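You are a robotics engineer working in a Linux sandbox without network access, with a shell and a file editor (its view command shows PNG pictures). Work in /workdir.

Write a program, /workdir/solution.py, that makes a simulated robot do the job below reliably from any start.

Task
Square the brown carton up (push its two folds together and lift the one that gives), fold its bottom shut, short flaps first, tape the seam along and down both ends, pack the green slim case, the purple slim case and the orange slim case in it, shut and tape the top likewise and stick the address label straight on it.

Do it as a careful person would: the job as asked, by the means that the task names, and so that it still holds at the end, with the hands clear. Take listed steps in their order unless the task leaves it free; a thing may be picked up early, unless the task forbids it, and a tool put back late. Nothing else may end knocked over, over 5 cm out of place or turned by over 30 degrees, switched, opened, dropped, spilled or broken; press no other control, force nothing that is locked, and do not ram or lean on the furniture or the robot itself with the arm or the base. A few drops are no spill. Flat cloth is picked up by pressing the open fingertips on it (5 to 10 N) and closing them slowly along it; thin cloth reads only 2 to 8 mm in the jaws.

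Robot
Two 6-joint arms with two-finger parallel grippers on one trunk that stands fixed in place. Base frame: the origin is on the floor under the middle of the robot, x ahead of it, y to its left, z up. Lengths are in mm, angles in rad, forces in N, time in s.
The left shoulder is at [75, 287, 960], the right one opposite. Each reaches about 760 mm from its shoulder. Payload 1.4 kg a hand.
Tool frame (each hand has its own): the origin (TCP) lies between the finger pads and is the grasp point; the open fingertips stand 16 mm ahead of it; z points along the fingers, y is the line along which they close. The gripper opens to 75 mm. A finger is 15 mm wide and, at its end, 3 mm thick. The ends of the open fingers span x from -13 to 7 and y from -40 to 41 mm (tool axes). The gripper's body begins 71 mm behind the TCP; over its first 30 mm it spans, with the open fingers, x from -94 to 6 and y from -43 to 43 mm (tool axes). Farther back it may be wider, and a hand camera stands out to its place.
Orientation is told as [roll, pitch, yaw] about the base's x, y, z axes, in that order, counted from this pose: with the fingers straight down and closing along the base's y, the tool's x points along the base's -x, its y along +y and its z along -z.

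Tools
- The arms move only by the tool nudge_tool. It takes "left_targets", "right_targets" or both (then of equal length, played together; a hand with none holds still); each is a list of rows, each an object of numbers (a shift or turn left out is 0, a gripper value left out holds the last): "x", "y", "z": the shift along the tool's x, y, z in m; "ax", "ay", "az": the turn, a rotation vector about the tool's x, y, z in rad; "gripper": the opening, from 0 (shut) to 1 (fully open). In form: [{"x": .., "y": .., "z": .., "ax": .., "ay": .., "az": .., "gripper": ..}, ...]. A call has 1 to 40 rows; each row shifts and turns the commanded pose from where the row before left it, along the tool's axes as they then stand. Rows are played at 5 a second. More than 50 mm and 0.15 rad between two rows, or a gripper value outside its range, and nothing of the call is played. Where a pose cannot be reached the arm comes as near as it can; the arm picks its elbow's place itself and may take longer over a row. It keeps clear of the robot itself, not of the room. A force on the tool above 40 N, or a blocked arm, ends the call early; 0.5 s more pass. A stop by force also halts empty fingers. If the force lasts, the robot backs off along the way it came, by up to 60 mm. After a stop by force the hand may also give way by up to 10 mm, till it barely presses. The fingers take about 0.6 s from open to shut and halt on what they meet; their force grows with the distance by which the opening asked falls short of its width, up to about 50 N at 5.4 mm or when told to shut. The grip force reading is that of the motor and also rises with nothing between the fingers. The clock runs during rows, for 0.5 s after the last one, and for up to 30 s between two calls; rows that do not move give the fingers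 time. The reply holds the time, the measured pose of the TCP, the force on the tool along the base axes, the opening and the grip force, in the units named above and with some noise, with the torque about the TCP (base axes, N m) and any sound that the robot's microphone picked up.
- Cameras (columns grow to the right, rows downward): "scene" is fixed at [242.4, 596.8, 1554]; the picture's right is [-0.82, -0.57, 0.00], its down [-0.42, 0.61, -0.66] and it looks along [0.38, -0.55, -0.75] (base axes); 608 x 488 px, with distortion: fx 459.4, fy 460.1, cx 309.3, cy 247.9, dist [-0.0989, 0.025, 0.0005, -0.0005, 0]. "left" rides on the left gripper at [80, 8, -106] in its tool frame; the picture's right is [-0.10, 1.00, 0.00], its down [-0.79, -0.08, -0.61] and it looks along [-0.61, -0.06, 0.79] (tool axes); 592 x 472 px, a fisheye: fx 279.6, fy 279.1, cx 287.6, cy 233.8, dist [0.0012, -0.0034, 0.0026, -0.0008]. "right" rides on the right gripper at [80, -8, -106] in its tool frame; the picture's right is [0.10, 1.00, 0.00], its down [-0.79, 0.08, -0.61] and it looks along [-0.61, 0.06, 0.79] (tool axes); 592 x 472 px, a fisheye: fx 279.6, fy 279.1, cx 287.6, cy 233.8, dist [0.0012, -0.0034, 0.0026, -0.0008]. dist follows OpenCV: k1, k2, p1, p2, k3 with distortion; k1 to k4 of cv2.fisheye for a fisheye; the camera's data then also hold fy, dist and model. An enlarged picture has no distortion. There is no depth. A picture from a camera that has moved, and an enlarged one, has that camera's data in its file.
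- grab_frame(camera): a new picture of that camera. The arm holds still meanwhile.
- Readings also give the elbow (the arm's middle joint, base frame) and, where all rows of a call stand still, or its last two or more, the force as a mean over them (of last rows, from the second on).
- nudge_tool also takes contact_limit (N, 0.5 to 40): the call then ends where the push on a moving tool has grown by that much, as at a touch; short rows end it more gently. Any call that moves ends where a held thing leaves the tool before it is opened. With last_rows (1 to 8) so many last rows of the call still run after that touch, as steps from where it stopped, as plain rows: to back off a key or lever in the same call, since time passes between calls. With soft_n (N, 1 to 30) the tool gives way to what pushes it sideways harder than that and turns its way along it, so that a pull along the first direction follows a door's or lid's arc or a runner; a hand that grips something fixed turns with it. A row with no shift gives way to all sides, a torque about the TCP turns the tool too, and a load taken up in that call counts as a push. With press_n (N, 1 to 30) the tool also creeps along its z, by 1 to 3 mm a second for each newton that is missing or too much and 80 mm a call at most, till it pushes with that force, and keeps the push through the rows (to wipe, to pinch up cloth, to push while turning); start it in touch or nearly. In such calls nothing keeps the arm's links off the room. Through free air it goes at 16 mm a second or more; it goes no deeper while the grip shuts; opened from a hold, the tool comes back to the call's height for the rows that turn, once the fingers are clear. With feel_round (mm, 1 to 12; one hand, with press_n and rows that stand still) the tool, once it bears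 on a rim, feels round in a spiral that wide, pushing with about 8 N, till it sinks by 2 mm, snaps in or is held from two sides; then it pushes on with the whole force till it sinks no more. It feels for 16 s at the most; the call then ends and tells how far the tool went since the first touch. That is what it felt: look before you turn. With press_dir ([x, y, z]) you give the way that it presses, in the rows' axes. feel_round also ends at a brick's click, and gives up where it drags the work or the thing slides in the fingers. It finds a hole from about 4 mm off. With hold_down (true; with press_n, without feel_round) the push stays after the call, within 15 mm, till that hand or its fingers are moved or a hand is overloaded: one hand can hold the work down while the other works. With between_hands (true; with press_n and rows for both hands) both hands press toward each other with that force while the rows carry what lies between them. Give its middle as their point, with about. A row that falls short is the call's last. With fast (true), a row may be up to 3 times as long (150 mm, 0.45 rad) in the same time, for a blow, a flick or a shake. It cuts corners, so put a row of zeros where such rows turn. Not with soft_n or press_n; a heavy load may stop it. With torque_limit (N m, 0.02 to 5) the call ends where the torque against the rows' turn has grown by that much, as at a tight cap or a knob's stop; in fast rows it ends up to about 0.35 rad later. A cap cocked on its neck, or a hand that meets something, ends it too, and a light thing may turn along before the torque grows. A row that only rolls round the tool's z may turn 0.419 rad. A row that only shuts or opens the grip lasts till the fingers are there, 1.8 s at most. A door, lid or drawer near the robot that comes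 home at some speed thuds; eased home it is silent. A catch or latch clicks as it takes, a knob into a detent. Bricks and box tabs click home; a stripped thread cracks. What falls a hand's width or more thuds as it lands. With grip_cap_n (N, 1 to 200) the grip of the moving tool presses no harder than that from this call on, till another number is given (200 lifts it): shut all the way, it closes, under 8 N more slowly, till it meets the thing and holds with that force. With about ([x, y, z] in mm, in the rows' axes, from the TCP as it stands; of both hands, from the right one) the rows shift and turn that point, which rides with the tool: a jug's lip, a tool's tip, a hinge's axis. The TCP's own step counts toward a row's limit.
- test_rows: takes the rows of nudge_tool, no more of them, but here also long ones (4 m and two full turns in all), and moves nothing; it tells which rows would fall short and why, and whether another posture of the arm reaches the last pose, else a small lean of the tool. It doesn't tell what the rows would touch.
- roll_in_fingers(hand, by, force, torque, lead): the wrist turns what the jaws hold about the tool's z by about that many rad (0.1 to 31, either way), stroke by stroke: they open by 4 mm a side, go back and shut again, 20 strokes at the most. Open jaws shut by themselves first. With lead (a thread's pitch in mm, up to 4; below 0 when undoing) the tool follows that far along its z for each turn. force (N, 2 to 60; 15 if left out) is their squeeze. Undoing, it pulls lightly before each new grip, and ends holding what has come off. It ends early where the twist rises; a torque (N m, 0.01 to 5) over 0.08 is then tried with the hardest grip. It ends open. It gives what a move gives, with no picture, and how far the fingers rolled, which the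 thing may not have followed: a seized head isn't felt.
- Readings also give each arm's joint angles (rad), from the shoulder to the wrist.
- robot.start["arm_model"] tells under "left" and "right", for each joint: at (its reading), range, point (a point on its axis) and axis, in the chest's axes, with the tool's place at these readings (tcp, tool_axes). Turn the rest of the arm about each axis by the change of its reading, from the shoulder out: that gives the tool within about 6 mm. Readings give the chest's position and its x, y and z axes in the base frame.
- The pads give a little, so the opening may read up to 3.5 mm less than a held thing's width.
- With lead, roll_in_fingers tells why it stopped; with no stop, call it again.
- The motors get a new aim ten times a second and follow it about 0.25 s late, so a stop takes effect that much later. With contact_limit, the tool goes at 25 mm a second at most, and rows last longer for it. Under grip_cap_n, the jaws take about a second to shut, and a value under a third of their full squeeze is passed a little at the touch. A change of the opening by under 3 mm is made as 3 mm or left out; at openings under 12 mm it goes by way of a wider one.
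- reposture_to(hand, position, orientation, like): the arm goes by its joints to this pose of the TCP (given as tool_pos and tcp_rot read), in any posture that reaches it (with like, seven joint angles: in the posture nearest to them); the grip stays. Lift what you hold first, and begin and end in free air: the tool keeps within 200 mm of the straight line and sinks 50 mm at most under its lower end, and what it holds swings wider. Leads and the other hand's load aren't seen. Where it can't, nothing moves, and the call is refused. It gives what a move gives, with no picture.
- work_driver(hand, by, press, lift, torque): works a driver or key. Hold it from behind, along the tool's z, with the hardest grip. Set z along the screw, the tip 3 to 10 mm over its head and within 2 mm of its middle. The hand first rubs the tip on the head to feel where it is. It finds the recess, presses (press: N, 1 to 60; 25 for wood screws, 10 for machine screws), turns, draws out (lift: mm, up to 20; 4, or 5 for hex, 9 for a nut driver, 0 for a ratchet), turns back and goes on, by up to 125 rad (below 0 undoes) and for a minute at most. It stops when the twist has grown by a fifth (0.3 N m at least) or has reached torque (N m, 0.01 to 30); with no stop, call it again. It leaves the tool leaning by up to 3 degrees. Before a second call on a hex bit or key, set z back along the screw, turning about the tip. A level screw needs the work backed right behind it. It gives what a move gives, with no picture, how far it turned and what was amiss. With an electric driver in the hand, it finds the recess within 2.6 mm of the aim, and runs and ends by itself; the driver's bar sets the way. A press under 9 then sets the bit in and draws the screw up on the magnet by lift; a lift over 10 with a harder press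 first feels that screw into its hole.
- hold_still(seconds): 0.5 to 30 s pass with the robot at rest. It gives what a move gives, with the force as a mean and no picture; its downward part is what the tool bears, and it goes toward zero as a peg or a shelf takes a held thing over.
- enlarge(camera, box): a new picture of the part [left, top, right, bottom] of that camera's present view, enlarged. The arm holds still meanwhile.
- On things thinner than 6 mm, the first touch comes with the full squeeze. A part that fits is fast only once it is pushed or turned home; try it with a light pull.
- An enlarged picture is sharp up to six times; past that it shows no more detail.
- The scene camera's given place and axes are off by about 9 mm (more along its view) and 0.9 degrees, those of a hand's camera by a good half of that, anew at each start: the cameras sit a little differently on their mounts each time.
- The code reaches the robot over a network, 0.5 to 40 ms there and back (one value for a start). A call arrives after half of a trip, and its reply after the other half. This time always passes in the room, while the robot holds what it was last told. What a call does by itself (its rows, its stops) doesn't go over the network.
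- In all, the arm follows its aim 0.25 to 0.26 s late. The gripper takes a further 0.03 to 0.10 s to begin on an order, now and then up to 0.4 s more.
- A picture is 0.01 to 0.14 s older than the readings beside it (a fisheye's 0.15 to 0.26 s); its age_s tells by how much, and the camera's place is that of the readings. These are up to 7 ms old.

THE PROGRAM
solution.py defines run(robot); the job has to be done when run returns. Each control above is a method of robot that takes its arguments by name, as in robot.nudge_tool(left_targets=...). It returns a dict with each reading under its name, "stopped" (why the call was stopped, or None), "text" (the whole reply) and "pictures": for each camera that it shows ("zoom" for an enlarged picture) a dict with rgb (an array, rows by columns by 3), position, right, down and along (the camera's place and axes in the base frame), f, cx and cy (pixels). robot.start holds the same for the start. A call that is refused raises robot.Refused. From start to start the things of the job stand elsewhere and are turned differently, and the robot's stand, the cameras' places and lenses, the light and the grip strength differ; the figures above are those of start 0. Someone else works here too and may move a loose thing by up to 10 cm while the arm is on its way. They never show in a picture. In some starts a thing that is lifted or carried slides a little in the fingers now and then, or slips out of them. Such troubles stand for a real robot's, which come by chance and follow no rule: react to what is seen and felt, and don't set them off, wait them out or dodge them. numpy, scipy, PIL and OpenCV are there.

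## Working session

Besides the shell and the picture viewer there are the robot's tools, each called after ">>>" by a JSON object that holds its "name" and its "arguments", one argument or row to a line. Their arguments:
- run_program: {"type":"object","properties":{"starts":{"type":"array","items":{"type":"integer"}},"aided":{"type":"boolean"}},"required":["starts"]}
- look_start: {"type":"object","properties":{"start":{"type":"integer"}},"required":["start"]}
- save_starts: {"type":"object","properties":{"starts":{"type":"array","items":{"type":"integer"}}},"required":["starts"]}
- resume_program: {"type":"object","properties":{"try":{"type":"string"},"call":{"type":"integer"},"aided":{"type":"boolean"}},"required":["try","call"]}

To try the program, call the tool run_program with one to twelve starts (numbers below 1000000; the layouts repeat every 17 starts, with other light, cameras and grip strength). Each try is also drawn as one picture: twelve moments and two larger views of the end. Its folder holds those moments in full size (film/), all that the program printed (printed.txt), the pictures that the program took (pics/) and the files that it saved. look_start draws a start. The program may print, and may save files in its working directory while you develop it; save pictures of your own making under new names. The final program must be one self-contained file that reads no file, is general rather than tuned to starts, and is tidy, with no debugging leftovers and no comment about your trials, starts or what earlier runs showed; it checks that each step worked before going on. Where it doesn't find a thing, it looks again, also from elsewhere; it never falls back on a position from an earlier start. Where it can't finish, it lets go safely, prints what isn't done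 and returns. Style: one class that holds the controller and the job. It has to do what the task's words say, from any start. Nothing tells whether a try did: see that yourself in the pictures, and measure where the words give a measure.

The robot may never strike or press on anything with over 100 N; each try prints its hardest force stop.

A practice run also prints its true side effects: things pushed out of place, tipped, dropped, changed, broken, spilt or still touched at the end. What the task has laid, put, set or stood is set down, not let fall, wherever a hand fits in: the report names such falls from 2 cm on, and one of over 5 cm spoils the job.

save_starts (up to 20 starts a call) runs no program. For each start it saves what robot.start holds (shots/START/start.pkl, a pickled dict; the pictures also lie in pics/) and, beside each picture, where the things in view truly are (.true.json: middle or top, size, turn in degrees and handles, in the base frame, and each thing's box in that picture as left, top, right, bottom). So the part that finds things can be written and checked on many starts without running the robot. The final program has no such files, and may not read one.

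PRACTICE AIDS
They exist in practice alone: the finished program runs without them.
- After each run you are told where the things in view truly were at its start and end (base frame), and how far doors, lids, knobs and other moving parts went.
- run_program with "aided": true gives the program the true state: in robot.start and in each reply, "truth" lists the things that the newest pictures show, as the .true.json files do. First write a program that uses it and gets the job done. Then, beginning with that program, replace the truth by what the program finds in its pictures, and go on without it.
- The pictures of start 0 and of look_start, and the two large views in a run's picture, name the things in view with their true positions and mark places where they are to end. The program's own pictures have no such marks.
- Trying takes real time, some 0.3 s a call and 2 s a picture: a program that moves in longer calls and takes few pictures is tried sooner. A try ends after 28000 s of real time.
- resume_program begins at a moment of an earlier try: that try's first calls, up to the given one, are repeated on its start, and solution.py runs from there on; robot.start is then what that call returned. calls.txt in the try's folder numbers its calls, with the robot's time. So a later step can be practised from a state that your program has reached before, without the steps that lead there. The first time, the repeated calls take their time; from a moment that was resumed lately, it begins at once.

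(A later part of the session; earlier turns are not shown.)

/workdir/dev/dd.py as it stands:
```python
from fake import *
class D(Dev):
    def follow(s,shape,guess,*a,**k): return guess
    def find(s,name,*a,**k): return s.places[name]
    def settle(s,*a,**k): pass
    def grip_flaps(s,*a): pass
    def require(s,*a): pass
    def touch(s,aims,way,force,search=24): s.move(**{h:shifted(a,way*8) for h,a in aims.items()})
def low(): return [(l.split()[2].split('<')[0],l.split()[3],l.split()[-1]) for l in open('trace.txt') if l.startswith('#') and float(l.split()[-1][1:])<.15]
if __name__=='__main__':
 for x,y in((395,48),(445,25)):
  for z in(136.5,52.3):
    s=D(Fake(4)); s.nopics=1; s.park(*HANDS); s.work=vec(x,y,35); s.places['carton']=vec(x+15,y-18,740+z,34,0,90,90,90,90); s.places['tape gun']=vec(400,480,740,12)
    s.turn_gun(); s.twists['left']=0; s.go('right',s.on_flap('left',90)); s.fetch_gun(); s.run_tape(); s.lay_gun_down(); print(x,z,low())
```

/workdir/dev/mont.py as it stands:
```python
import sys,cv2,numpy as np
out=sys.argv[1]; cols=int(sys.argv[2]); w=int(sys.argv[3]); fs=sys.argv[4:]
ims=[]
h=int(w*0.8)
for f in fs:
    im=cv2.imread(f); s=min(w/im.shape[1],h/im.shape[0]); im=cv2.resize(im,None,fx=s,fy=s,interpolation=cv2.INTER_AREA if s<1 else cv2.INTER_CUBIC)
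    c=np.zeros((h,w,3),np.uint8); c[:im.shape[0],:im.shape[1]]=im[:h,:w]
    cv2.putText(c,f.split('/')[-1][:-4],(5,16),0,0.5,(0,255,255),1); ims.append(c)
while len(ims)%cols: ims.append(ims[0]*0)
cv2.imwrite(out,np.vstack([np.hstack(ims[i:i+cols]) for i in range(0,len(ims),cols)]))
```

```bash
cd /workdir; for s in 0 2 7 10 13 5; do echo "=== $s"; cut -c1-260 runs/098_start$s/log.txt | head -24; done
```

```text
=== 0
CK 55 calibrate TRUE [535,150,747,0] B l0 r-0 f0 b0 sq2 T l0 r-0 f0 b t91
spot address label None  q0.91
follow#109 tube_shape None q [0.79] l [0.07] TRUE [448,169,828,2] B l-0 r-0 f0 b0 sq79 T l-0 r-0 f0 b0
follow#114 tube_shape None q [0.79] l [0.05] TRUE [448,169,828,2] B l-0 r-0 f0 b0 sq79 T l-0 r-0 f0 b0
follow#119 tube_shape None q [0.87] l [0.08] TRUE [448,169,828,2] B l-0 r-0 f0 b0 sq79 T l-0 r-0 f0 b0
ERR #119 the carton is not as it should be ['square:984', 'find_tube:987', 'follow:867'] TRUE [448,169,828,2] B l-0 r-0 f0 b0 sq79 T l-0 r-0 f0 b0
CK 124 let_go TRUE [448,169,828,2] B l-0 r-0 f0 b0 sq79 T l-0 r-0 f0 b0 t229
follow#127 tube_shape None q [0.79] l [0.07] TRUE [448,169,828,2] B l-0 r-0 f0 b0 sq79 T l-0 r-0 f0 b0
follow#132 tube_shape None q [0.79] l [0.04] TRUE [448,169,828,2] B l-0 r-0 f0 b0 sq79 T l-0 r-0 f0 b0
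follow#137 tube_shape None q [0.87] l [0.07] TRUE [448,169,828,2] B l-0 r-0 f0 b0 sq79 T l-0 r-0 f0 b0
ERR #137 the carton is not as it should be ['stand_up:1016', 'come_to:846', 'find_tube:987', 'follow:867'] TRUE [448,169,828,2] B l-0 r-0 f0 b0 sq79 T l-0 r-0 f0 b0
CK 142 let_go TRUE [448,169,828,2] B l-0 r-0 f0 b0 sq79 T l-0 r-0 f0 b0 t246
follow#145 tube_shape None q [0.79] l [0.07] TRUE [448,169,828,2] B l-0 r-0 f0 b0 sq79 T l-0 r-0 f0 b0
follow#150 tube_shape None q [0.79] l [0.04] TRUE [448,169,828,2] B l-0 r-0 f0 b0 sq79 T l-0 r-0 f0 b0
follow#155 tube_shape None q [0.87] l [0.08] TRUE [448,169,828,2] B l-0 r-0 f0 b0 sq79 T l-0 r-0 f0 b0
ERR #155 the carton is not as it should be ['stand_up:1016', 'come_to:846', 'find_tube:987', 'follow:867'] TRUE [448,169,828,2] B l-0 r-0 f0 b0 sq79 T l-0 r-0 f0 b0
CK 160 let_go TRUE [448,169,828,2] B l-0 r-0 f0 b0 sq79 T l-0 r-0 f0 b0 t264
follow#163 tube_shape None q [0.79] l [0.07] TRUE [448,169,828,2] B l-0 r-0 f0 b0 sq79 T l-0 r-0 f0 b0
follow#168 tube_shape None q [0.79] l [0.05] TRUE [448,169,828,2] B l-0 r-0 f0 b0 sq79 T l-0 r-0 f0 b0
follow#173 tube_shape None q [0.87] l [0.08] TRUE [448,169,828,2] B l-0 r-0 f0 b0 sq79 T l-0 r-0 f0 b0
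ERR #173 the carton is not as it should be ['stand_up:1016', 'come_to:846', 'find_tube:987', 'follow:867'] TRUE [448,169,828,2] B l-0 r-0 f0 b0 sq79 T l-0 r-0 f0 b0
CK 178 let_go TRUE [448,169,828,2] B l-0 r-0 f0 b0 sq79 T l-0 r-0 f0 b0 t280
spot tape gun None  q-0.50
spot tape gun None  q-0.49
=== 2
CK 55 calibrate TRUE [391,143,747,24] B l0 r-0 f0 b0 sq2 T l0 r-0 f0 b t92
  #69>> left hand out of reach, approached as far as the arm can: row 3 (row 3: the arm would meet the robot's body; short by 21.0 mm and 0.017 rad)
  #72>> left hand out of reach, approached as far as the arm can: row 1 (row 1: the arm would meet the robot's body; short by 10.0 mm and 0.017 rad)
ERR #74 an arm could not reach its place ['drag_flat:911', 'touch:720', 'move:31', 'move:672'] TRUE [391,143,747,24] B l0 r-0 f0 b0 sq2 T l0 r-0 f0 b
CK 79 let_go TRUE [391,143,747,24] B l0 r-0 f0 b0 sq2 T l0 r-0 f0 b t148
  #90>> left hand out of reach, approached as far as the arm can: row 3 (row 3: the arm would meet the robot's body; short by 20.0 mm and 0.0 rad)
  #93>> left hand out of reach, approached as far as the arm can: row 1 (row 1: the arm would meet the robot's body; short by 10.0 mm and 0.017 rad)
ERR #95 an arm could not reach its place ['drag_flat:911', 'touch:720', 'move:31', 'move:672'] TRUE [391,143,747,24] B l0 r-0 f0 b0 sq2 T l0 r-0 f0 b
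CK 100 let_go TRUE [391,143,747,24] B l0 r-0 f0 b0 sq2 T l0 r-0 f0 b t172
  #111>> left hand out of reach, approached as far as the arm can: row 3 (row 3: the arm would meet the robot's body; short by 20.0 mm and 0.0 rad)
ERR #113 an arm could not reach its place ['drag_flat:910', 'together:689', 'move:31', 'move:672'] TRUE [391,143,747,24] B l0 r-0 f0 b0 sq2 T l0 r-0 f0 b
CK 118 let_go TRUE [391,143,747,24] B l0 r-0 f0 b0 sq2 T l0 r-0 f0 b t196
  #129>> left hand out of reach, approached as far as the arm can: row 3 (row 3: the arm would meet the robot's body; short by 20.0 mm and 0.0 rad)
  #132>> left hand out of reach, approached as far as the arm can: row 1 (row 1: the arm would meet the robot's body; short by 9.0 mm and 0.017 rad)
ERR #134 an arm could not reach its place ['drag_flat:911', 'touch:720', 'move:31', 'move:672'] TRUE [391,143,747,24] B l0 r-0 f0 b0 sq2 T l0 r-0 f0 b
CK 139 let_go TRUE [391,143,747,24] B l0 r-0 f0 b0 sq2 T l0 r-0 f0 b t221
CK 142 job TRUE [391,143,747,24] B l0 r-0 f0 b0 sq2 T l0 r-0 f0 b t221
=== 7
CK 55 calibrate TRUE [421,128,747,-5] B l0 r-0 f0 b0 sq2 T l0 r-0 f0 b t91
CK 127 set_up TRUE [427,65,876,7] B l-0 r0 f-1 b-1 sq89 T l0 r1 f-0 b1 t243
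  #285>> left hand out of reach, approached as far as the arm can: row 10 (row 10: the arm would meet the other arm; short by 24.0 mm and 0.0 rad)
ERR #286 an arm could not reach its place ['tape_near_end:1293', 'go:685', 'move:31', 'move:672'] TRUE [427,48,876,37] B l90 r90 f90 b84 sq90 T l0 r1 f2 b7
CK 299 let_go TRUE [427,47,876,36] B l88 r87 f52 b50 sq90 T l0 r1 f1 b2 t486
  #321>> left hand out of reach, approached as far as the arm can: row 10 (row 10: the arm would meet the other arm; short by 7.0 mm and 0.0 rad)
ERR #322 an arm could not reach its place ['hold_seam:1161', 'touch:720', 'move:31', 'move:672'] TRUE [439,32,876,36] B l90 r90 f90 b80 sq90 T l0 r1 f-2 b9
CK 327 let_go TRUE [435,33,876,37] B l88 r87 f53 b49 sq90 T l0 r1 f1 b2 t524
  #350>> left hand out of reach, approached as far as the arm can: row 9 (row 9: the arm would meet the other arm; short by 4.0 mm and 0.0 rad)
ERR #351 an arm could not reach its place ['hold_seam:1161', 'touch:720', 'move:31', 'move:672'] TRUE [446,19,876,37] B l90 r90 f90 b80 sq90 T l0 r1 f-2 b2
CK 356 let_go TRUE [444,20,876,38] B l88 r87 f53 b49 sq90 T l0 r1 f1 b2 t564
  #376>> left hand out of reach, approached as far as the arm can: row 7 (row 7: the arm would meet the other arm; short by 5.0 mm and 0.0 rad)
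ERR #377 an arm could not reach its place ['hold_seam:1161', 'touch:720', 'move:31', 'move:672'] TRUE [456,4,876,38] B l90 r90 f90 b80 sq90 T l0 r1 f-2 b2
CK 382 let_go TRUE [453,6,876,38] B l88 r87 f52 b50 sq90 T l0 r1 f0 b2 t599
  #393>> the left forearm leant on something, up to 5 N
ERR #400 the hand missed the handle of the tape gun ['slide_gun:1199', 'take_gun:1190'] TRUE [453,6,876,38] B l88 r87 f52 b50 sq90 T l0 r1 f0 b2
CK 404 let_go TRUE [453,6,876,38] B l88 r87 f52 b50 sq90 T l0 r1 f0 b2 t640
CK 432 job TRUE [453,6,876,38] B l88 r87 f52 b50 sq90 T l0 r1 f0 b2 t676
=== 10
CK 55 calibrate TRUE [472,89,747,-23] B l0 r-0 f0 b0 sq2 T l0 r-0 f0 b t90
  #109>> left hand out of reach, approached as far as the arm can: row 3 (row 3: the arm would meet the other arm; short by 4.0 mm and 0.017 rad)
ERR #110 reposture_to was refused: it found no way there; nothing moved ['stand_up:1019', 'together:689', 'move:31', 'move:671', 'regain_command:679', 'call:24', 'call:540'] TRUE [448,89,853,4] B l0 r0 f0 b-0 sq96 T l0 r-0 f0 b-0
  #111>> right hand out of reach, approached as far as the arm can: row 1 (row 1: the arm would meet the other arm; short by 9.0 mm and 0.017 rad)
CK 117 let_go TRUE [448,89,853,4] B l0 r0 f0 b-0 sq96 T l0 r-0 f0 b-0 t218
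  #125>> left hand out of reach, approached as far as the arm can: row 3 (row 3: the arm would meet the other arm; short by 5.0 mm and 0.017 rad)
CK 143 set_up TRUE [466,73,876,4] B l-0 r0 f0 b-1 sq86 T l0 r1 f-0 b1 t257
CK 392 seal TRUE [386,49,876,22] B l90 r90 f90 b90 sq90 T l0 r1 f1 b1 t596
CK 426 set_upright TRUE [391,22,792,1] B l90 r90 f90 b90 sq90 T l-0 r1 f1 b1 t629
  #478>> the right forearm leant on something, up to 4 N
  #479>> the right forearm leant on something, up to 4 N
ERR #510 the hand missed the orange case ['take_case:1453'] TRUE [394,32,792,0] B l90 r90 f90 b90 sq90 T l-1 r-1 f0 b1
CK 515 let_go TRUE [394,32,792,0] B l90 r90 f90 b90 sq90 T l-1 r-1 f0 b1 t772
ERR #540 the hand missed the orange case ['take_case:1453'] TRUE [394,32,792,0] B l90 r90 f90 b90 sq90 T l-1 r-1 f0 b1
CK 545 let_go TRUE [394,32,792,0] B l90 r90 f90 b90 sq90 T l-1 r-1 f0 b1 t811
ERR #570 the hand missed the orange case ['take_case:1453'] TRUE [394,32,792,0] B l90 r90 f90 b90 sq90 T l-1 r-1 f0 b1
CK 575 let_go TRUE [394,32,792,0] B l90 r90 f90 b90 sq90 T l-1 r-1 f0 b1 t852
ERR #600 the hand missed the orange case ['take_case:1453'] TRUE [394,32,792,0] B l90 r90 f90 b90 sq90 T l-1 r-1 f0 b1
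CK 605 let_go TRUE [394,32,792,0] B l90 r90 f90 b90 sq90 T l-1 r-1 f0 b1 t892
CK 635 job TRUE [394,32,792,0] B l90 r90 f90 b90 sq90 T l-1 r-1 f0 b1 t927
=== 13
CK 55 calibrate TRUE [510,147,747,-12] B l0 r-0 f0 b0 sq2 T l0 r-0 f0 b t90
CK 128 set_up TRUE [438,56,876,5] B l-0 r0 f-1 b-1 sq88 T l0 r1 f-0 b1 t244
ERR #340 the roller lost the carton ['tape_far_end:1339', 'lay:1269', '_ro:100', 'roll:1256'] TRUE [448,58,876,25] B l90 r90 f90 b90 sq90 T l0 r1 f2 b1
CK 353 let_go TRUE [451,60,876,25] B l90 r90 f90 b90 sq90 T l0 r1 f1 b1 t552
ERR #470 the roller lost the carton ['tape_far_end:1339', 'lay:1269', '_ro:100', 'roll:1256'] TRUE [456,66,876,26] B l90 r90 f90 b90 sq90 T l0 r1 f1 b1
CK 483 let_go TRUE [465,72,876,26] B l90 r90 f90 b90 sq90 T l0 r1 f1 b1 t739
CK 626 seal TRUE [454,65,876,27] B l90 r90 f90 b90 sq90 T l0 r1 f1 b0 t947
CK 660 set_upright TRUE [386,46,793,-5] B l90 r90 f90 b90 sq90 T l0 r1 f1 b0 t983
ERR #747 the hand missed the orange case ['take_case:1453'] TRUE [389,49,793,-4] B l90 r90 f90 b90 sq90 T l-2 r-1 f-1 b0
CK 752 let_go TRUE [389,49,793,-4] B l90 r90 f90 b90 sq90 T l-2 r-1 f-1 b0 t1137
ERR #777 the hand missed the orange case ['take_case:1453'] TRUE [389,49,793,-4] B l90 r90 f90 b90 sq90 T l-2 r-1 f-1 b0
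CK 782 let_go TRUE [389,49,793,-4] B l90 r90 f90 b90 sq90 T l-2 r-1 f-1 b0 t1178
ERR #807 the hand missed the orange case ['take_case:1453'] TRUE [389,49,793,-4] B l90 r90 f90 b90 sq90 T l-2 r-1 f-1 b0
CK 812 let_go TRUE [389,49,793,-4] B l90 r90 f90 b90 sq90 T l-2 r-1 f-1 b0 t1219
  #837>> stopped in row 2 (right hand): the force on the tool passed its limit at 166 N (the readings are from after the stop); the commanded pose is now the measured one
ERR #837 the arms were stopped: stopped in row 2 (right hand): the force on the tool passed its limit at 166 N (the readings are from after the stop); the commanded pose is now the measured one ['take_case:1452', 'grip:692', 'move:31', 'move:669'] TRUE [389,49
CK 842 let_go TRUE [389,49,793,-4] B l90 r90 f90 b90 sq90 T l-2 r-1 f-1 b0 t1259
CK 868 job TRUE [389,49,793,-4] B l90 r90 f90 b90 sq90 T l-2 r-1 f-1 b0 t1290
=== 5
CK 55 calibrate TRUE [478,157,747,-8] B l0 r-0 f0 b0 sq2 T l0 r-0 f0 b t91
CK 128 set_up TRUE [434,63,876,3] B l1 r0 f-1 b-1 sq87 T l0 r1 f-0 b0 t242
ERR #205 the far flap did not fold ['fold_short_flaps:1133', 'fold:1115', '_fo:95', 'fold_on:1128'] TRUE [360,44,876,22] B l60 r0 f-2 b-0 sq87 T l0 r1 f-2 b3
CK 209 let_go TRUE [347,43,876,23] B l35 r0 f-1 b-0 sq86 T l0 r1 f0 b1 t342
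follow#225 standing_shape None q [0.9] l [0.07] TRUE [347,43,876,23] B l35 r0 f-1 b-0 sq86 T l0 r1 f0 b1
ERR #231 a hand missed its flap ['carry:1064', 'grip_flaps:1046'] TRUE [371,58,876,27] B l35 r0 f2 b2 sq92 T l0 r1 f1 b1
CK 234 let_go TRUE [366,60,876,27] B l35 r0 f2 b1 sq90 T l0 r1 f1 b1 t377
follow#250 standing_shape None q [0.9] l [0.08] TRUE [366,60,876,27] B l35 r0 f2 b1 sq90 T l0 r1 f1 b1
ERR #256 a hand missed its flap ['carry:1064', 'grip_flaps:1046'] TRUE [372,56,876,30] B l35 r0 f1 b1 sq89 T l0 r1 f1 b-1
CK 260 let_go TRUE [406,26,876,5] B l35 r0 f1 b-1 sq88 T l0 r1 f1 b1 t413
ERR #309 the far flap did not fold ['fold_short_flaps:1133', 'fold:1115', '_fo:95', 'fold_on:1128'] TRUE [358,44,876,22] B l62 r0 f-1 b1 sq88 T l0 r1 f0 b2
CK 313 let_go TRUE [349,44,876,21] B l37 r0 f-1 b1 sq87 T l0 r1 f1 b-0 t476
  #324>> the left forearm leant on something, up to 7 N
  #325>> the left forearm leant on something, up to 7 N
ERR #330 the hand missed the handle of the tape gun ['slide_gun:1199', 'take_gun:1190'] TRUE [349,44,876,21] B l37 r0 f-1 b1 sq87 T l0 r1 f1 b-0
CK 334 let_go TRUE [349,44,876,21] B l37 r0 f-1 b1 sq87 T l0 r1 f1 b-0 t516
CK 362 job TRUE [349,44,876,21] B l37 r0 f-1 b1 sq87 T l0 r1 f1 b-0 t552
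```

```bash
cd /workdir; ls runs/098_start0 | head -80 | tr '\n' ' '; cat dev/F dev/T dev/L dev/ov.py dev/gap.py dev/e.py dev/py | head -120
```

```text
calls.txt ck124.pk ck142.pk ck160.pk ck178.pk ck199.pk ck220.pk ck241.pk ck262.pk ck55.pk core_used.py film film.png log.txt p056_left.pkl p056_left.png p057_right.pkl p057_right.png p058_scene.pkl p058_scene.png p061_left.pkl p061_left.png p062_right.pkl p062_right.png p063_scene.pkl p063_scene.png p064_left.pkl p064_left.png p065_right.pkl p065_right.png p066_scene.pkl p066_scene.png p067_left.pkl p067_left.png p068_right.pkl p068_right.png p069_scene.pkl p069_scene.png p071_left.pkl p071_left.png p072_right.pkl p072_right.png p073_scene.pkl p073_scene.png p080_left.pkl p080_left.png p081_right.pkl p081_right.png p082_scene.pkl p082_scene.png p083_left.pkl p083_left.png p084_right.pkl p084_right.png p085_scene.pkl p085_scene.png p087_left.pkl p087_left.png p088_right.pkl p088_right.png p089_scene.pkl p089_scene.png p107_left.pkl p107_left.png p108_right.pkl p108_right.png p109_scene.pkl p109_scene.png p112_left.pkl p112_left.png p113_right.pkl p113_right.png p114_scene.pkl p114_scene.png p117_left.pkl p117_left.png p118_right.pkl p118_right.png p119_scene.pkl p119_scene.png #!/bin/bash
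# montage of film frames: F run i j k...
r=$(ls -d /workdir/runs/$1* | head -1); shift; fs=(); a=($r/film/*.png); for i in "$@"; do fs+=("${a[$i]}"); done
python3 /workdir/dev/mont.py /workdir/dev/a.png ${C:-3} ${W:-500} "${fs[@]}"
#!/bin/bash
# trace of run $1 from call $2 (to $3)
awk -v a=$2 -v b=${3:-99999} '/^#/{n=substr($1,2)+0} n>=a&&n<=b' /workdir/runs/$1*/trace.txt | grep -v "settle:" | sed -E 's/ t[0-9]+ ([a-z_]+):[0-9]+[^ ]* / \1 /; s/_shape//' | cut -c1-150
#!/bin/bash
# logs of the newest N runs (all starts of those runs)
cd /workdir/runs; n=$(ls | cut -c1-3 | sort -u | tail -n ${1:-1}); for k in $n; do for d in ${k}_*; do echo "--- $d"; sed 's/  */ /g' $d/log.txt | cut -c1-${2:-260}; done; done
"""ov.py run 'x,y,z,a,lower,f,n,l,r' pics... : fit + overlay"""
import sys,pickle,glob
import core; sys.modules["core_used"]=core
from core import *
np.set_printoptions(precision=1,suppress=True)
g=np.array(eval(sys.argv[2]),float)
sh=[pickle.load(open(glob.glob(f'/workdir/runs/{sys.argv[1]}*/p{f}*.pkl')[0],'rb')) for f in sys.argv[3:]]
for s in [[x] for x in sh]+[sh]:
    r=fit(s,'card',standing_shape,g,(20,20,0,4,0,0,0,4,4),290); print([x['camera'] for x in s],r,leftover(s,standing_shape(*r[0])))
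o=[]
for s in sh:
    im=s['rgb'][:,:,::-1].copy(); im[hidden(s,3)]//=2; im[(likeness(s,'card')<-.5)&(np.indices(im.shape[:2]).sum(0)%6==0)]=(255,0,0)
    for p in standing_shape(*r[0]):
        q=p[[0,1,3,2,0]]; q=np.vstack([np.linspace(a,b,12) for a,b in zip(q,q[1:])]); cv2.polylines(im,[project(s,q).astype(np.int32)],False,(0,255,0),1)
    o.append(cv2.resize(im,(600,480)))
cv2.imwrite('/workdir/dev/a.png',np.hstack(o))
"""clearances from the source's own robot model"""
from dd import *
from scipy.spatial import cKDTree, ConvexHull
def dense(part,n=160,rng=np.random.default_rng(0)):
    i=rng.integers(0,len(part),(n,2)); t=rng.random((n,1)); return np.vstack([part,part[i[:,0]]*t+part[i[:,1]]*(1-t)])
def q_of(h,a): return inverse(h,a.p-a.R@a.at,a.R)
def cloud(h,a,w=0): return [dense(p) for p in robot_parts(h,q_of(h,a),w)]
NM=['f']*8+['rail','motor','cam','upper','fore','wrist']
def gun_cloud(a):
    tcp=a.p-a.R@a.at
    P=[block(np.arange(-110,40,12),(-12,12),(-12,12)),np.array([(80+54*cos(t),-25+54*sin(t),z) for t in range(0,360,15) for z in(-29,0,29)]),np.array([(x,y,z) for x in range(20,199,10) for y in np.linspace(np.interp(x,(20,140,198),(-15,-30,15)),np.interp(x,(20,80,170),(15,30,47)),6) for z in(-29,29)])]
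    return [p@a.R.T+tcp for p in P]
def between(A,B,na=NM,nb=NM):
    best=(1e9,)
    for i,a in enumerate(A):
        t=cKDTree(a)
        for j,b in enumerate(B): best=min(best,(round(t.query(b)[0].min()),na[i],nb[j]))
    return best
def wrists(a,b):
    A,B=chain('left',q_of('left',a))[0],chain('right',q_of('right',b))[0]; return round(length(A[3]-B[3])),round(length(A[4]-B[4]))
class G(D):
    """logs the least clearance of each move"""
    def lag_for(s,*a): return np.zeros(6)
    def command_for(s,h,q,aim):
        s.wanted[h]=q; return np.clip(q-flex(h,q,np.zeros(6)),LOW+.003,HIGH-.003)
    def push(s,h): return vec(.1,.1,.1)
    def touch(s,aims,way,force,search=24): s.move(**{h:shifted(a,way*(a.p@UP-s.box()[0][2]-52.5-(12 if a.at[0]>99 else 0) if way[2] else 7)) for h,a in aims.items()})
    def call(s,c,**k):
        if c=='nudge_tool' and getattr(s,'watch',0):
            n=len(k.get('left_targets',k.get('right_targets')))
            for i in range(0,n,2):
                r=D.call(s,c,**{a:(b[i:i+2] if a.endswith('targets') else b) for a,b in k.items()})
                A={h:Aim(*forward(h,s.joints(h)),ZERO) for h in HANDS}
                L=cloud('left',A['left'],s.opening('left')); nl=NM
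                if s.held["left"]: L=L+gun_cloud(A['left']); nl=NM+['handle','roll','head']
                s.worst=min(s.worst,between(L,cloud('right',A['right'],s.opening('right')),nl)+wrists(A['left'],A['right']))
            return r
        return D.call(s,c,**k)
    def move(s,*a,**k):
        s.worst=(1e9,); D.move(s,*a,**k)
        if s.worst[0]<getattr(s,'watch',0): print('  ',s.where()[:34],s.worst)
import re,glob
def sub(p,*pairs):
    p='/workdir/src/'+p; s=open(p).read()
    for a,b in zip(pairs[::2],pairs[1::2]):
        if isinstance(a,tuple):
            i=s.index(a[0]); j=s.index(a[1],i) if a[1] else len(s); s=s[:i]+b+s[j:]
        else:
            assert a in s,(p,a[:70]); s=s.replace(a,b)
    open(p,'w').write(s)
#!/bin/bash
PYTHONPATH=$PYTHONPATH:/workdir/dev exec timeout ${T:-500} python3 "$@"
```

```bash
cd /workdir; python3 dev/mont.py dev/a.png 3 560 runs/098_start0/p107_left.png runs/098_start0/p108_right.png runs/098_start0/p109_scene.png runs/098_start0/p117_left.png runs/098_start0/p118_right.png runs/098_start0/p058_scene.png; dev/T 098_start0 56 110
```

```text
#59 retreat l p[237,368,997] e[0,1,-3] r[0,0,0] F[-1,0,2] g0 m0.36
#60 looks_from l p[231,365,1000] e[0,0,3] r[0,-1,0] F[1,0,-2] g0 m0.42
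#60 looks_from r p[229,-365,999] e[-2,0,2] r[-1,-1,0] F[1,0,-2] g0 m0.44
spot address label [814,154,742,-30] d[109,334,-30] q0.90
spot green case [389,-204,733,-62] d[-10,-2,-1] q0.90
spot purple case [490,-178,734,-89] d[-11,-2,1] q0.90
spot orange case [590,-192,738,71] d[-14,3,0] q0.66
-- take_stock None
spot flat carton [529,148,734,0] d[-6,-2,0] q0.94
spot flat carton [529,147,732,0] d[-6,-3,0] q0.94
#70 come_to l p[496,306,817] e[3,-2,3] r[0,-1,0] F[0,0,-1] g0 m0.87
#70 come_to r p[493,97,822] e[-1,10,8] r[1,-1,0] F[0,0,-1] g0 m0.40
spot flat carton [527,145,733,0] d[-8,-5,0] q0.99
#74 drag_flat l p[493,305,753] e[0,-1,2] r[0,0,0] F[0,0,-1] g0 m1.05
#74 drag_flat r p[486,92,757] e[-5,7,5] r[0,0,1] F[1,0,-1] g0 m0.53
#75 touch l p[496,306,743] e[2,0,4] r[0,-1,0] F[0,0,-1] g0 m1.09
#75 touch r p[488,94,748] e[-4,8,9] r[0,-1,1] F[1,0,-2] g0 m0.54
#76 touch l p[496,305,744] e[3,-1,1] r[0,-1,0] F[0,0,-6] g0 m1.07
#76 touch r p[488,94,749] e[-3,8,1] r[0,-1,1] F[0,-1,-6] g0 m0.53
#77 drag_flat l p[408,322,745] e[0,-6,1] r[-1,0,0] F[-2,2,-6] g0 m0.94
#77 drag_flat r p[403,124,751] e[1,7,2] r[1,-1,0] F[-2,-1,-5] g0 m0.91
#78 lift_off l p[407,322,804] e[-1,0,-1] r[0,1,1] F[0,0,0] g0 m0.99
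#78 lift_off r p[402,123,805] e[-1,-1,-6] r[-1,0,0] F[-1,-1,2] g0 m0.81
#79 park l p[230,366,1000] e[0,1,3] r[0,-1,0] F[1,0,-2] g0 m0.42
#79 park r p[265,-255,1024] e[-1,2,3] r[0,0,0] F[1,0,-2] g0 m0.38
spot flat carton [442,163,734,2] d[-11,-1,1] q0.97
-- drag_flat None
spot flat carton [443,163,734,2] d[-9,-1,1] q0.98
#86 come_to l p[439,370,804] e[2,0,0] r[0,-1,0] F[0,0,0] g0 m0.43
#86 come_to r p[450,-41,816] e[1,4,4] r[0,-1,0] F[0,0,-1] g19 m0.68
spot flat carton [442,164,735,2] d[-10,0,0] q0.96
#90 square l p[439,372,746] e[2,0,1] r[0,-1,0] F[0,0,0] g0 m0.59
#90 square r p[446,-40,755] e[-1,4,2] r[0,0,0] F[0,0,0] g19 m0.85
#95 touch l p[439,372,734] e[3,1,4] r[0,-1,0] F[0,0,-1] g0 m0.62
#95 touch r p[447,-42,742] e[-1,2,3] r[0,0,0] F[0,0,-1] g19 m0.88
#96 touch r p[446,-42,742] e[-1,2,9] r[0,0,0] F[1,1,-3] g19 m0.89
#97 touch l p[439,372,734] e[2,0,0] r[0,-1,0] F[0,0,-3] g0 m0.61
#97 touch r p[446,-43,743] e[-1,1,1] r[0,0,0] F[0,0,-3] g19 m0.88
#98 square l p[440,362,734] e[3,4,0] r[0,-1,0] F[0,-5,-3] g0 m0.64
#98 square r p[442,-30,742] e[-5,0,-1] r[-1,0,1] F[0,4,-3] g19 m0.85
#99 square l p[440,364,733] e[0,2,-1] r[1,0,0] F[0,-9,-4] g0 m0.63
#99 square r p[442,-31,741] e[0,-1,-1] r[-1,0,0] F[0,9,-4] g18 m0.88
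#100 square l p[439,365,732] e[-1,4,-2] r[1,0,-1] F[1,-17,-3] g0 m0.63
#100 square r p[443,-32,741] e[1,-3,-2] r[-2,-1,0] F[-1,16,-4] g18 m0.88
#101 square l p[440,364,733] e[4,6,-4] r[1,-1,-1] F[0,-12,0] g0 m0.64
#101 square r p[445,-20,797] e[-1,-9,-11] r[-3,0,0] F[-1,12,-1] g18 m0.89
#102 square l p[435,294,894] e[-3,-5,-9] r[0,1,-1] F[0,-1,2] g0 m0.21
#102 square r p[437,134,908] e[-6,9,7] r[0,-1,1] F[0,1,-1] g19 m0.69
#104 square l p[442,123,940] e[0,0,-10] r[1,1,0] F[0,1,1] g0 m0.42
#104 square r p[447,-2,751] e[1,5,8] r[1,-1,0] F[0,0,-2] g19 m0.92
#105 square l p[441,254,978] e[2,2,-3] r[0,0,0] F[0,0,1] g0 m0.51
#105 square r p[446,-56,828] e[-2,2,-4] r[0,1,0] F[0,-1,1] g19 m0.82
#106 park l p[230,363,1001] e[-1,-2,4] r[0,-1,0] F[1,1,-3] g0 m0.42
#106 park r p[264,-255,1026] e[-2,2,5] r[0,-1,0] F[1,0,-3] g0 m0.38
#110 retreat l p[239,365,989] e[0,1,-4] r[0,1,0] F[-2,-1,4] g0 m0.39
```

View /workdir/dev/a.png

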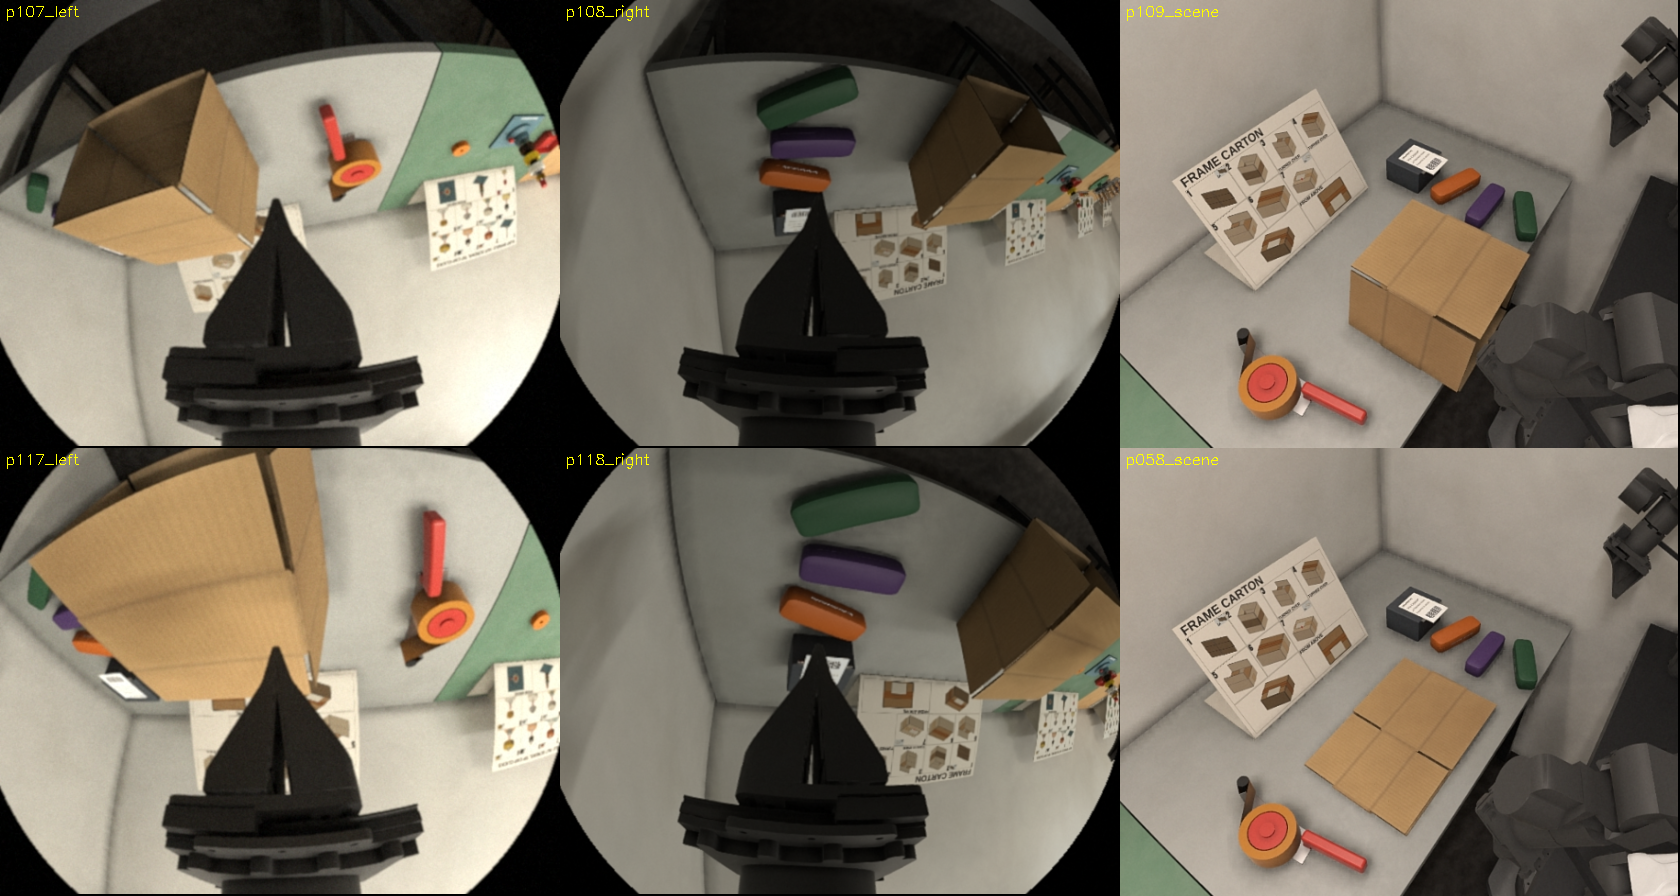

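```bash
cd /workdir; for s in 7 10 13 5; do echo == $s; grep -E "square:|^follow" runs/098_start$s/trace.txt | sed -E 's/ t[0-9]+ ([a-z_]+):[0-9]+[^ ]* / \1 /; s/_shape//' | sed -n 7,15p | cut -c1-150; done; ls runs/098_start0/film; sed -n 100,108p runs/098_start0/calls.txt | cut -c1-100
```

```text
== 7
#88 touch l p[427,338,734] e[0,-1,5] r[0,0,0] F[0,0,-2] g0 m0.72
#88 touch r p[428,-75,743] e[3,2,6] r[0,-1,0] F[0,0,-2] g19 m1.01
#89 touch l p[426,338,735] e[-1,-1,1] r[0,0,0] F[0,0,-3] g0 m0.70
#89 touch r p[428,-75,743] e[3,2,0] r[0,-1,0] F[0,-1,-2] g19 m0.99
#90 square l p[428,328,734] e[1,3,-1] r[0,0,0] F[0,-4,-3] g0 m0.73
#90 square r p[425,-61,742] e[1,3,-1] r[-1,-1,0] F[0,3,-2] g19 m0.99
#91 square l p[427,329,733] e[0,2,-1] r[0,0,0] F[0,-9,-4] g0 m0.72
#91 square r p[426,-61,742] e[0,0,0] r[-1,0,0] F[0,9,-4] g18 m0.99
#92 square l p[428,331,732] e[0,4,-2] r[1,0,0] F[0,-16,-4] g0 m0.72
== 10
#87 touch r p[454,-83,747] e[-2,0,2] r[0,0,0] F[0,0,-1] g19 m0.82
#88 touch r p[454,-83,746] e[-2,0,6] r[0,0,0] F[1,1,-2] g19 m0.83
#89 touch l p[435,332,742] e[1,0,0] r[0,0,1] F[0,0,-3] g0 m0.69
#89 touch r p[454,-82,747] e[-2,1,1] r[0,0,0] F[0,0,-3] g19 m0.82
#90 square l p[437,324,740] e[2,5,-1] r[0,-1,0] F[0,-5,-3] g0 m0.71
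#90 square r p[449,-68,746] e[-6,1,-1] r[-1,1,0] F[0,4,-3] g19 m0.82
#91 square l p[436,325,740] e[-1,2,0] r[1,0,0] F[1,-9,-4] g0 m0.70
#91 square r p[450,-70,746] e[1,-1,0] r[-1,0,0] F[-1,9,-4] g19 m0.84
#92 square l p[436,327,739] e[-1,4,-1] r[1,0,0] F[1,-17,-4] g0 m0.70
== 13
#88 settle l p[450,404,745] e[-2,-1,-1] r[0,0,0] F[0,0,0] g0 m0.45
#89 touch l p[455,407,736] e[3,2,5] r[0,-1,0] F[0,-1,-2] g0 m0.48
#89 touch r p[453,-9,744] e[2,2,4] r[0,-1,0] F[0,0,-1] g19 m0.77
#90 touch l p[454,406,737] e[2,1,0] r[0,-1,0] F[0,0,-3] g0 m0.47
#90 touch r p[454,-9,744] e[2,2,0] r[0,-1,0] F[0,-1,-3] g19 m0.77
#91 square l p[454,397,736] e[3,6,-1] r[0,-1,0] F[0,-5,-3] g0 m0.50
#91 square r p[450,5,743] e[-1,2,-1] r[-1,0,0] F[0,3,-3] g19 m0.73
#92 square l p[454,399,735] e[0,1,-1] r[0,0,0] F[0,-9,-4] g0 m0.48
#92 square r p[448,2,742] e[-2,-3,-1] r[-1,0,0] F[0,9,-4] g18 m0.73
== 5
#87 settle l p[442,394,745] e[-2,0,-2] r[0,0,0] F[0,0,1] g0 m0.56
#87 settle r p[443,-21,755] e[-1,1,0] r[0,0,0] F[0,0,0] g19 m0.86
#88 settle l p[442,395,746] e[-1,1,-1] r[0,0,0] F[0,0,0] g0 m0.56
#89 settle r p[445,-22,755] e[0,0,0] r[0,0,0] F[0,0,0] g19 m0.86
#90 touch l p[443,396,739] e[0,3,6] r[0,0,1] F[0,-1,-2] g0 m0.59
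#90 touch r p[446,-21,745] e[2,1,4] r[0,0,0] F[0,0,-1] g19 m0.86
#91 touch l p[443,395,740] e[0,1,1] r[0,0,1] F[0,0,-3] g0 m0.57
#91 touch r p[446,-21,745] e[2,1,0] r[0,0,0] F[0,0,-3] g19 m0.86
#92 square l p[444,384,740] e[1,4,0] r[0,0,0] F[0,-5,-3] g0 m0.60
00_0s.png
01_38s.png
02_91s.png
03_126s.png
04_150s.png
05_212s.png
06_255s.png
07_290s.png
08_313s.png
09_331s.png
10_354s.png
11_373s.png
100 168.1 s nudge_tool
101 171.0 s nudge_tool
102 177.0 s nudge_tool
103 199.6 s hold_still
104 205.6 s nudge_tool
105 208.8 s nudge_tool
106 212.2 s nudge_tool
107 212.2 s grab_frame
108 212.2 s grab_frame
```

View /workdir/runs/098_start0/film.png

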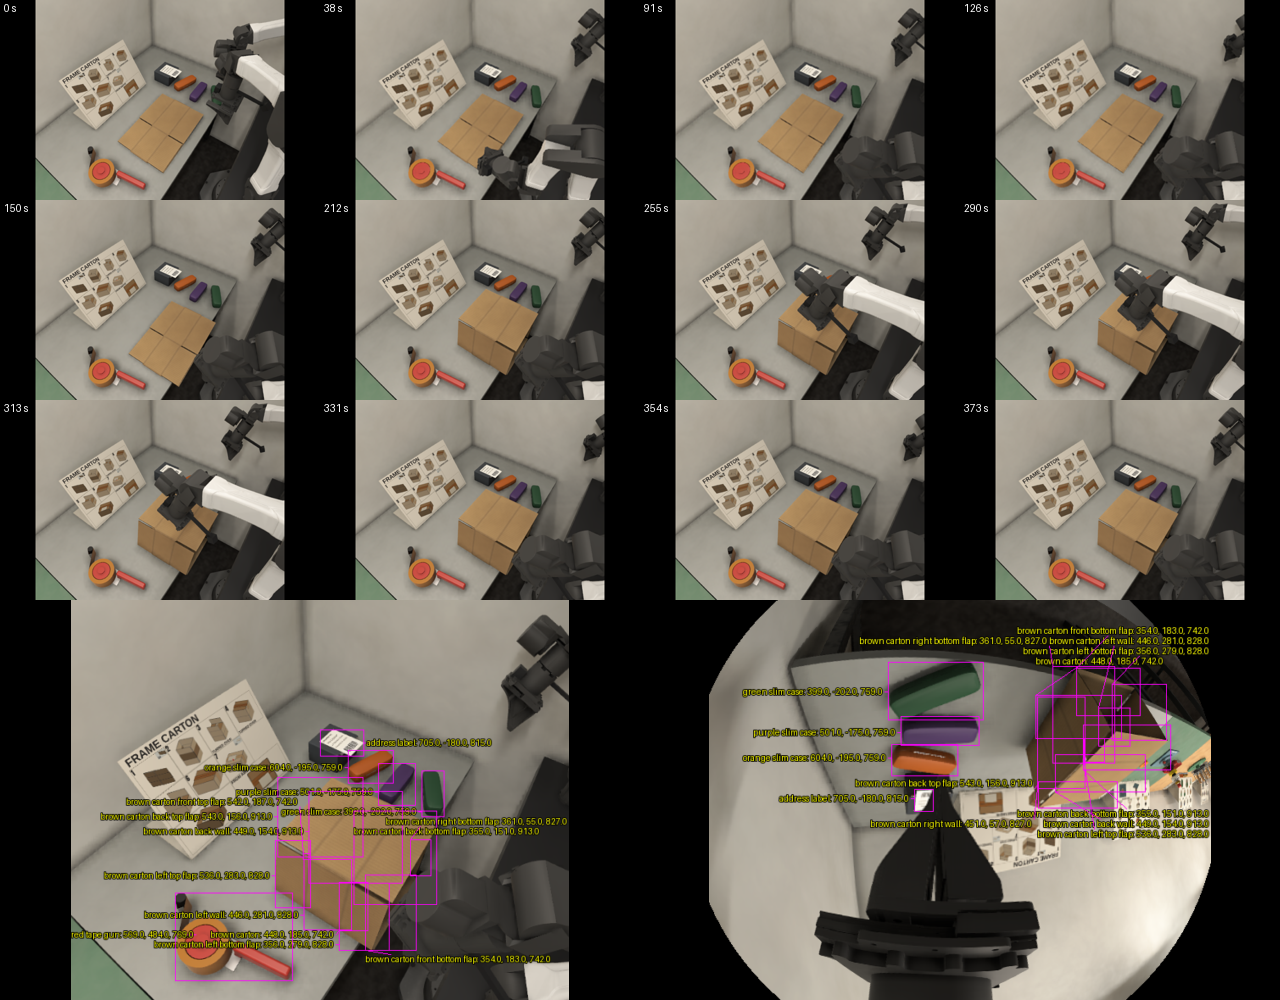

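```bash
cd /workdir; grep -E "^spot" runs/098_start0/trace.txt | head -4; tail -12 runs/098_start0/log.txt | cut -c1-200; for s in 7 10 13 5; do echo == $s; grep -E "^#[0-9]+ t[0-9]+ square:|^follow.*tube" runs/098_start$s/trace.txt | sed -E 's/ t[0-9]+ ([a-z_]+):[0-9]+[^ ]* / \1 /; s/_shape//' | sed -n 9,17p | cut -c1-150; done
```

```text
spot flat carton [529,147,734,0] d[-6,-3,0] q0.95
spot tape gun [480,450,733,10] d[-3,-2,0] q-0.14
spot address label [814,154,742,-30] d[109,334,-30] q0.90
spot green case [389,-204,733,-62] d[-10,-2,-1] q0.90
spot tape gun None  q-0.49
spot tape gun None  q-0.45
spot tape gun None  q-0.37
ERR #238 the tape gun was not found ['slide_gun:1196', 'find:832'] TRUE [448,169,828,2] B l-0 r-0 f0 b0 sq79 T l-0 r-0 f0 b0
CK 241 let_go TRUE [448,169,828,2] B l-0 r-0 f0 b0 sq79 T l-0 r-0 f0 b0 t349
spot tape gun None  q-0.50
spot tape gun None  q-0.48
spot tape gun None  q-0.45
spot tape gun None  q-0.36
ERR #259 the tape gun was not found ['slide_gun:1196', 'find:832'] TRUE [448,169,828,2] B l-0 r-0 f0 b0 sq79 T l-0 r-0 f0 b0
CK 262 let_go TRUE [448,169,828,2] B l-0 r-0 f0 b0 sq79 T l-0 r-0 f0 b0 t373
CK 262 job TRUE [448,169,828,2] B l-0 r-0 f0 b0 sq79 T l-0 r-0 f0 b0 t373
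== 7
#93 square l p[428,330,733] e[0,4,-3] r[1,0,0] F[0,-12,0] g0 m0.72
#93 square r p[430,-49,800] e[4,-5,-7] r[-2,-1,0] F[-1,12,0] g18 m0.94
#94 square l p[421,294,893] e[-6,-6,-9] r[0,2,-1] F[1,-1,2] g0 m0.16
#94 square r p[423,133,908] e[-3,8,7] r[1,-1,1] F[0,1,-1] g19 m0.70
#96 square l p[427,124,938] e[1,2,-12] r[1,1,0] F[0,1,1] g0 m0.43
#96 square r p[425,-5,749] e[-1,3,6] r[1,0,0] F[0,1,-2] g19 m0.91
#97 square l p[428,255,977] e[1,2,-3] r[0,0,0] F[0,0,1] g0 m0.48
#97 square r p[424,-57,829] e[-2,0,-4] r[0,1,0] F[0,-1,1] g19 m0.88
follow#101 tube [425,73,734,0,0,1,2,0] q [0.96] l [0.02] TRUE [436,76,854,0] B l0 r0 f0 b0 sq88 T l0 r-0 f0 b0
== 10
#93 square l p[435,326,739] e[2,7,-1] r[1,-1,0] F[1,-13,-1] g0 m0.72
#93 square r p[455,-58,799] e[3,-9,-12] r[-3,-1,0] F[-1,12,0] g18 m0.79
#94 square l p[427,295,896] e[-7,-5,-10] r[0,2,-1] F[1,-1,2] g0 m0.17
#94 square r p[439,133,912] e[-4,7,8] r[1,-1,1] F[0,2,-1] g19 m0.60
#96 square l p[445,124,945] e[2,2,-9] r[1,0,0] F[0,0,0] g0 m0.44
#96 square r p[450,-4,753] e[-1,3,7] r[1,0,0] F[0,1,-2] g19 m0.84
#97 square l p[438,256,981] e[1,4,-2] r[0,0,1] F[0,0,0] g0 m0.52
#97 square r p[449,-57,833] e[-4,1,-3] r[0,1,0] F[0,-1,1] g19 m0.74
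follow#101 tube [446,88,739,4,0,-6,-4,8] q [0.96] l [0.02] TRUE [448,89,853,4] B l0 r0 f0 b-0 sq96 T l0 r-0 f0 b-0
== 13
#94 square l p[454,400,734] e[2,7,-3] r[1,-1,-1] F[0,-13,0] g0 m0.50
#94 square r p[449,13,795] e[-4,-11,-13] r[-4,1,0] F[0,13,-1] g18 m0.79
#95 square l p[447,320,891] e[-5,-6,-12] r[0,2,-1] F[0,-1,2] g0 m0.17
#95 square r p[448,158,905] e[-5,6,3] r[0,0,0] F[0,2,-1] g19 m0.67
#97 square l p[451,151,944] e[-1,2,-6] r[1,0,0] F[0,0,0] g0 m0.29
#97 square r p[449,21,749] e[-3,3,6] r[0,0,0] F[1,1,-1] g19 m0.87
#98 square l p[453,281,977] e[1,2,-4] r[0,0,0] F[0,0,1] g0 m0.36
#98 square r p[451,-31,830] e[-1,0,-3] r[0,0,0] F[0,0,1] g19 m0.78
follow#102 tube [453,101,735,1,0,0,6,5] q [0.97] l [0.01] TRUE [455,94,854,0] B l0 r0 f0 b0 sq91 T l0 r0 f0 b0
== 5
#95 square l p[444,385,738] e[0,5,-2] r[1,-1,0] F[0,-12,0] g0 m0.60
#95 square r p[444,4,802] e[-1,-7,-9] r[-3,0,0] F[0,12,-1] g18 m0.88
#96 square l p[438,306,895] e[-6,-4,-11] r[0,2,-1] F[1,-1,2] g0 m0.21
#96 square r p[442,140,908] e[-3,5,4] r[0,-1,0] F[0,2,-1] g19 m0.67
#98 square l p[444,135,941] e[-1,2,-12] r[1,1,0] F[0,0,1] g0 m0.40
#98 square r p[442,7,751] e[-3,4,5] r[0,1,0] F[1,0,-1] g19 m0.89
#99 square l p[444,266,979] e[0,4,-4] r[0,1,0] F[0,0,1] g0 m0.48
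#99 square r p[442,-46,831] e[-3,2,-4] r[0,1,0] F[0,-1,1] g19 m0.86
follow#103 tube [448,85,737,0,0,0,5,5] q [0.97] l [0.01] TRUE [463,83,854,0] B l0 r0 f0 b0 sq89 T l0 r0 f0 b0
```

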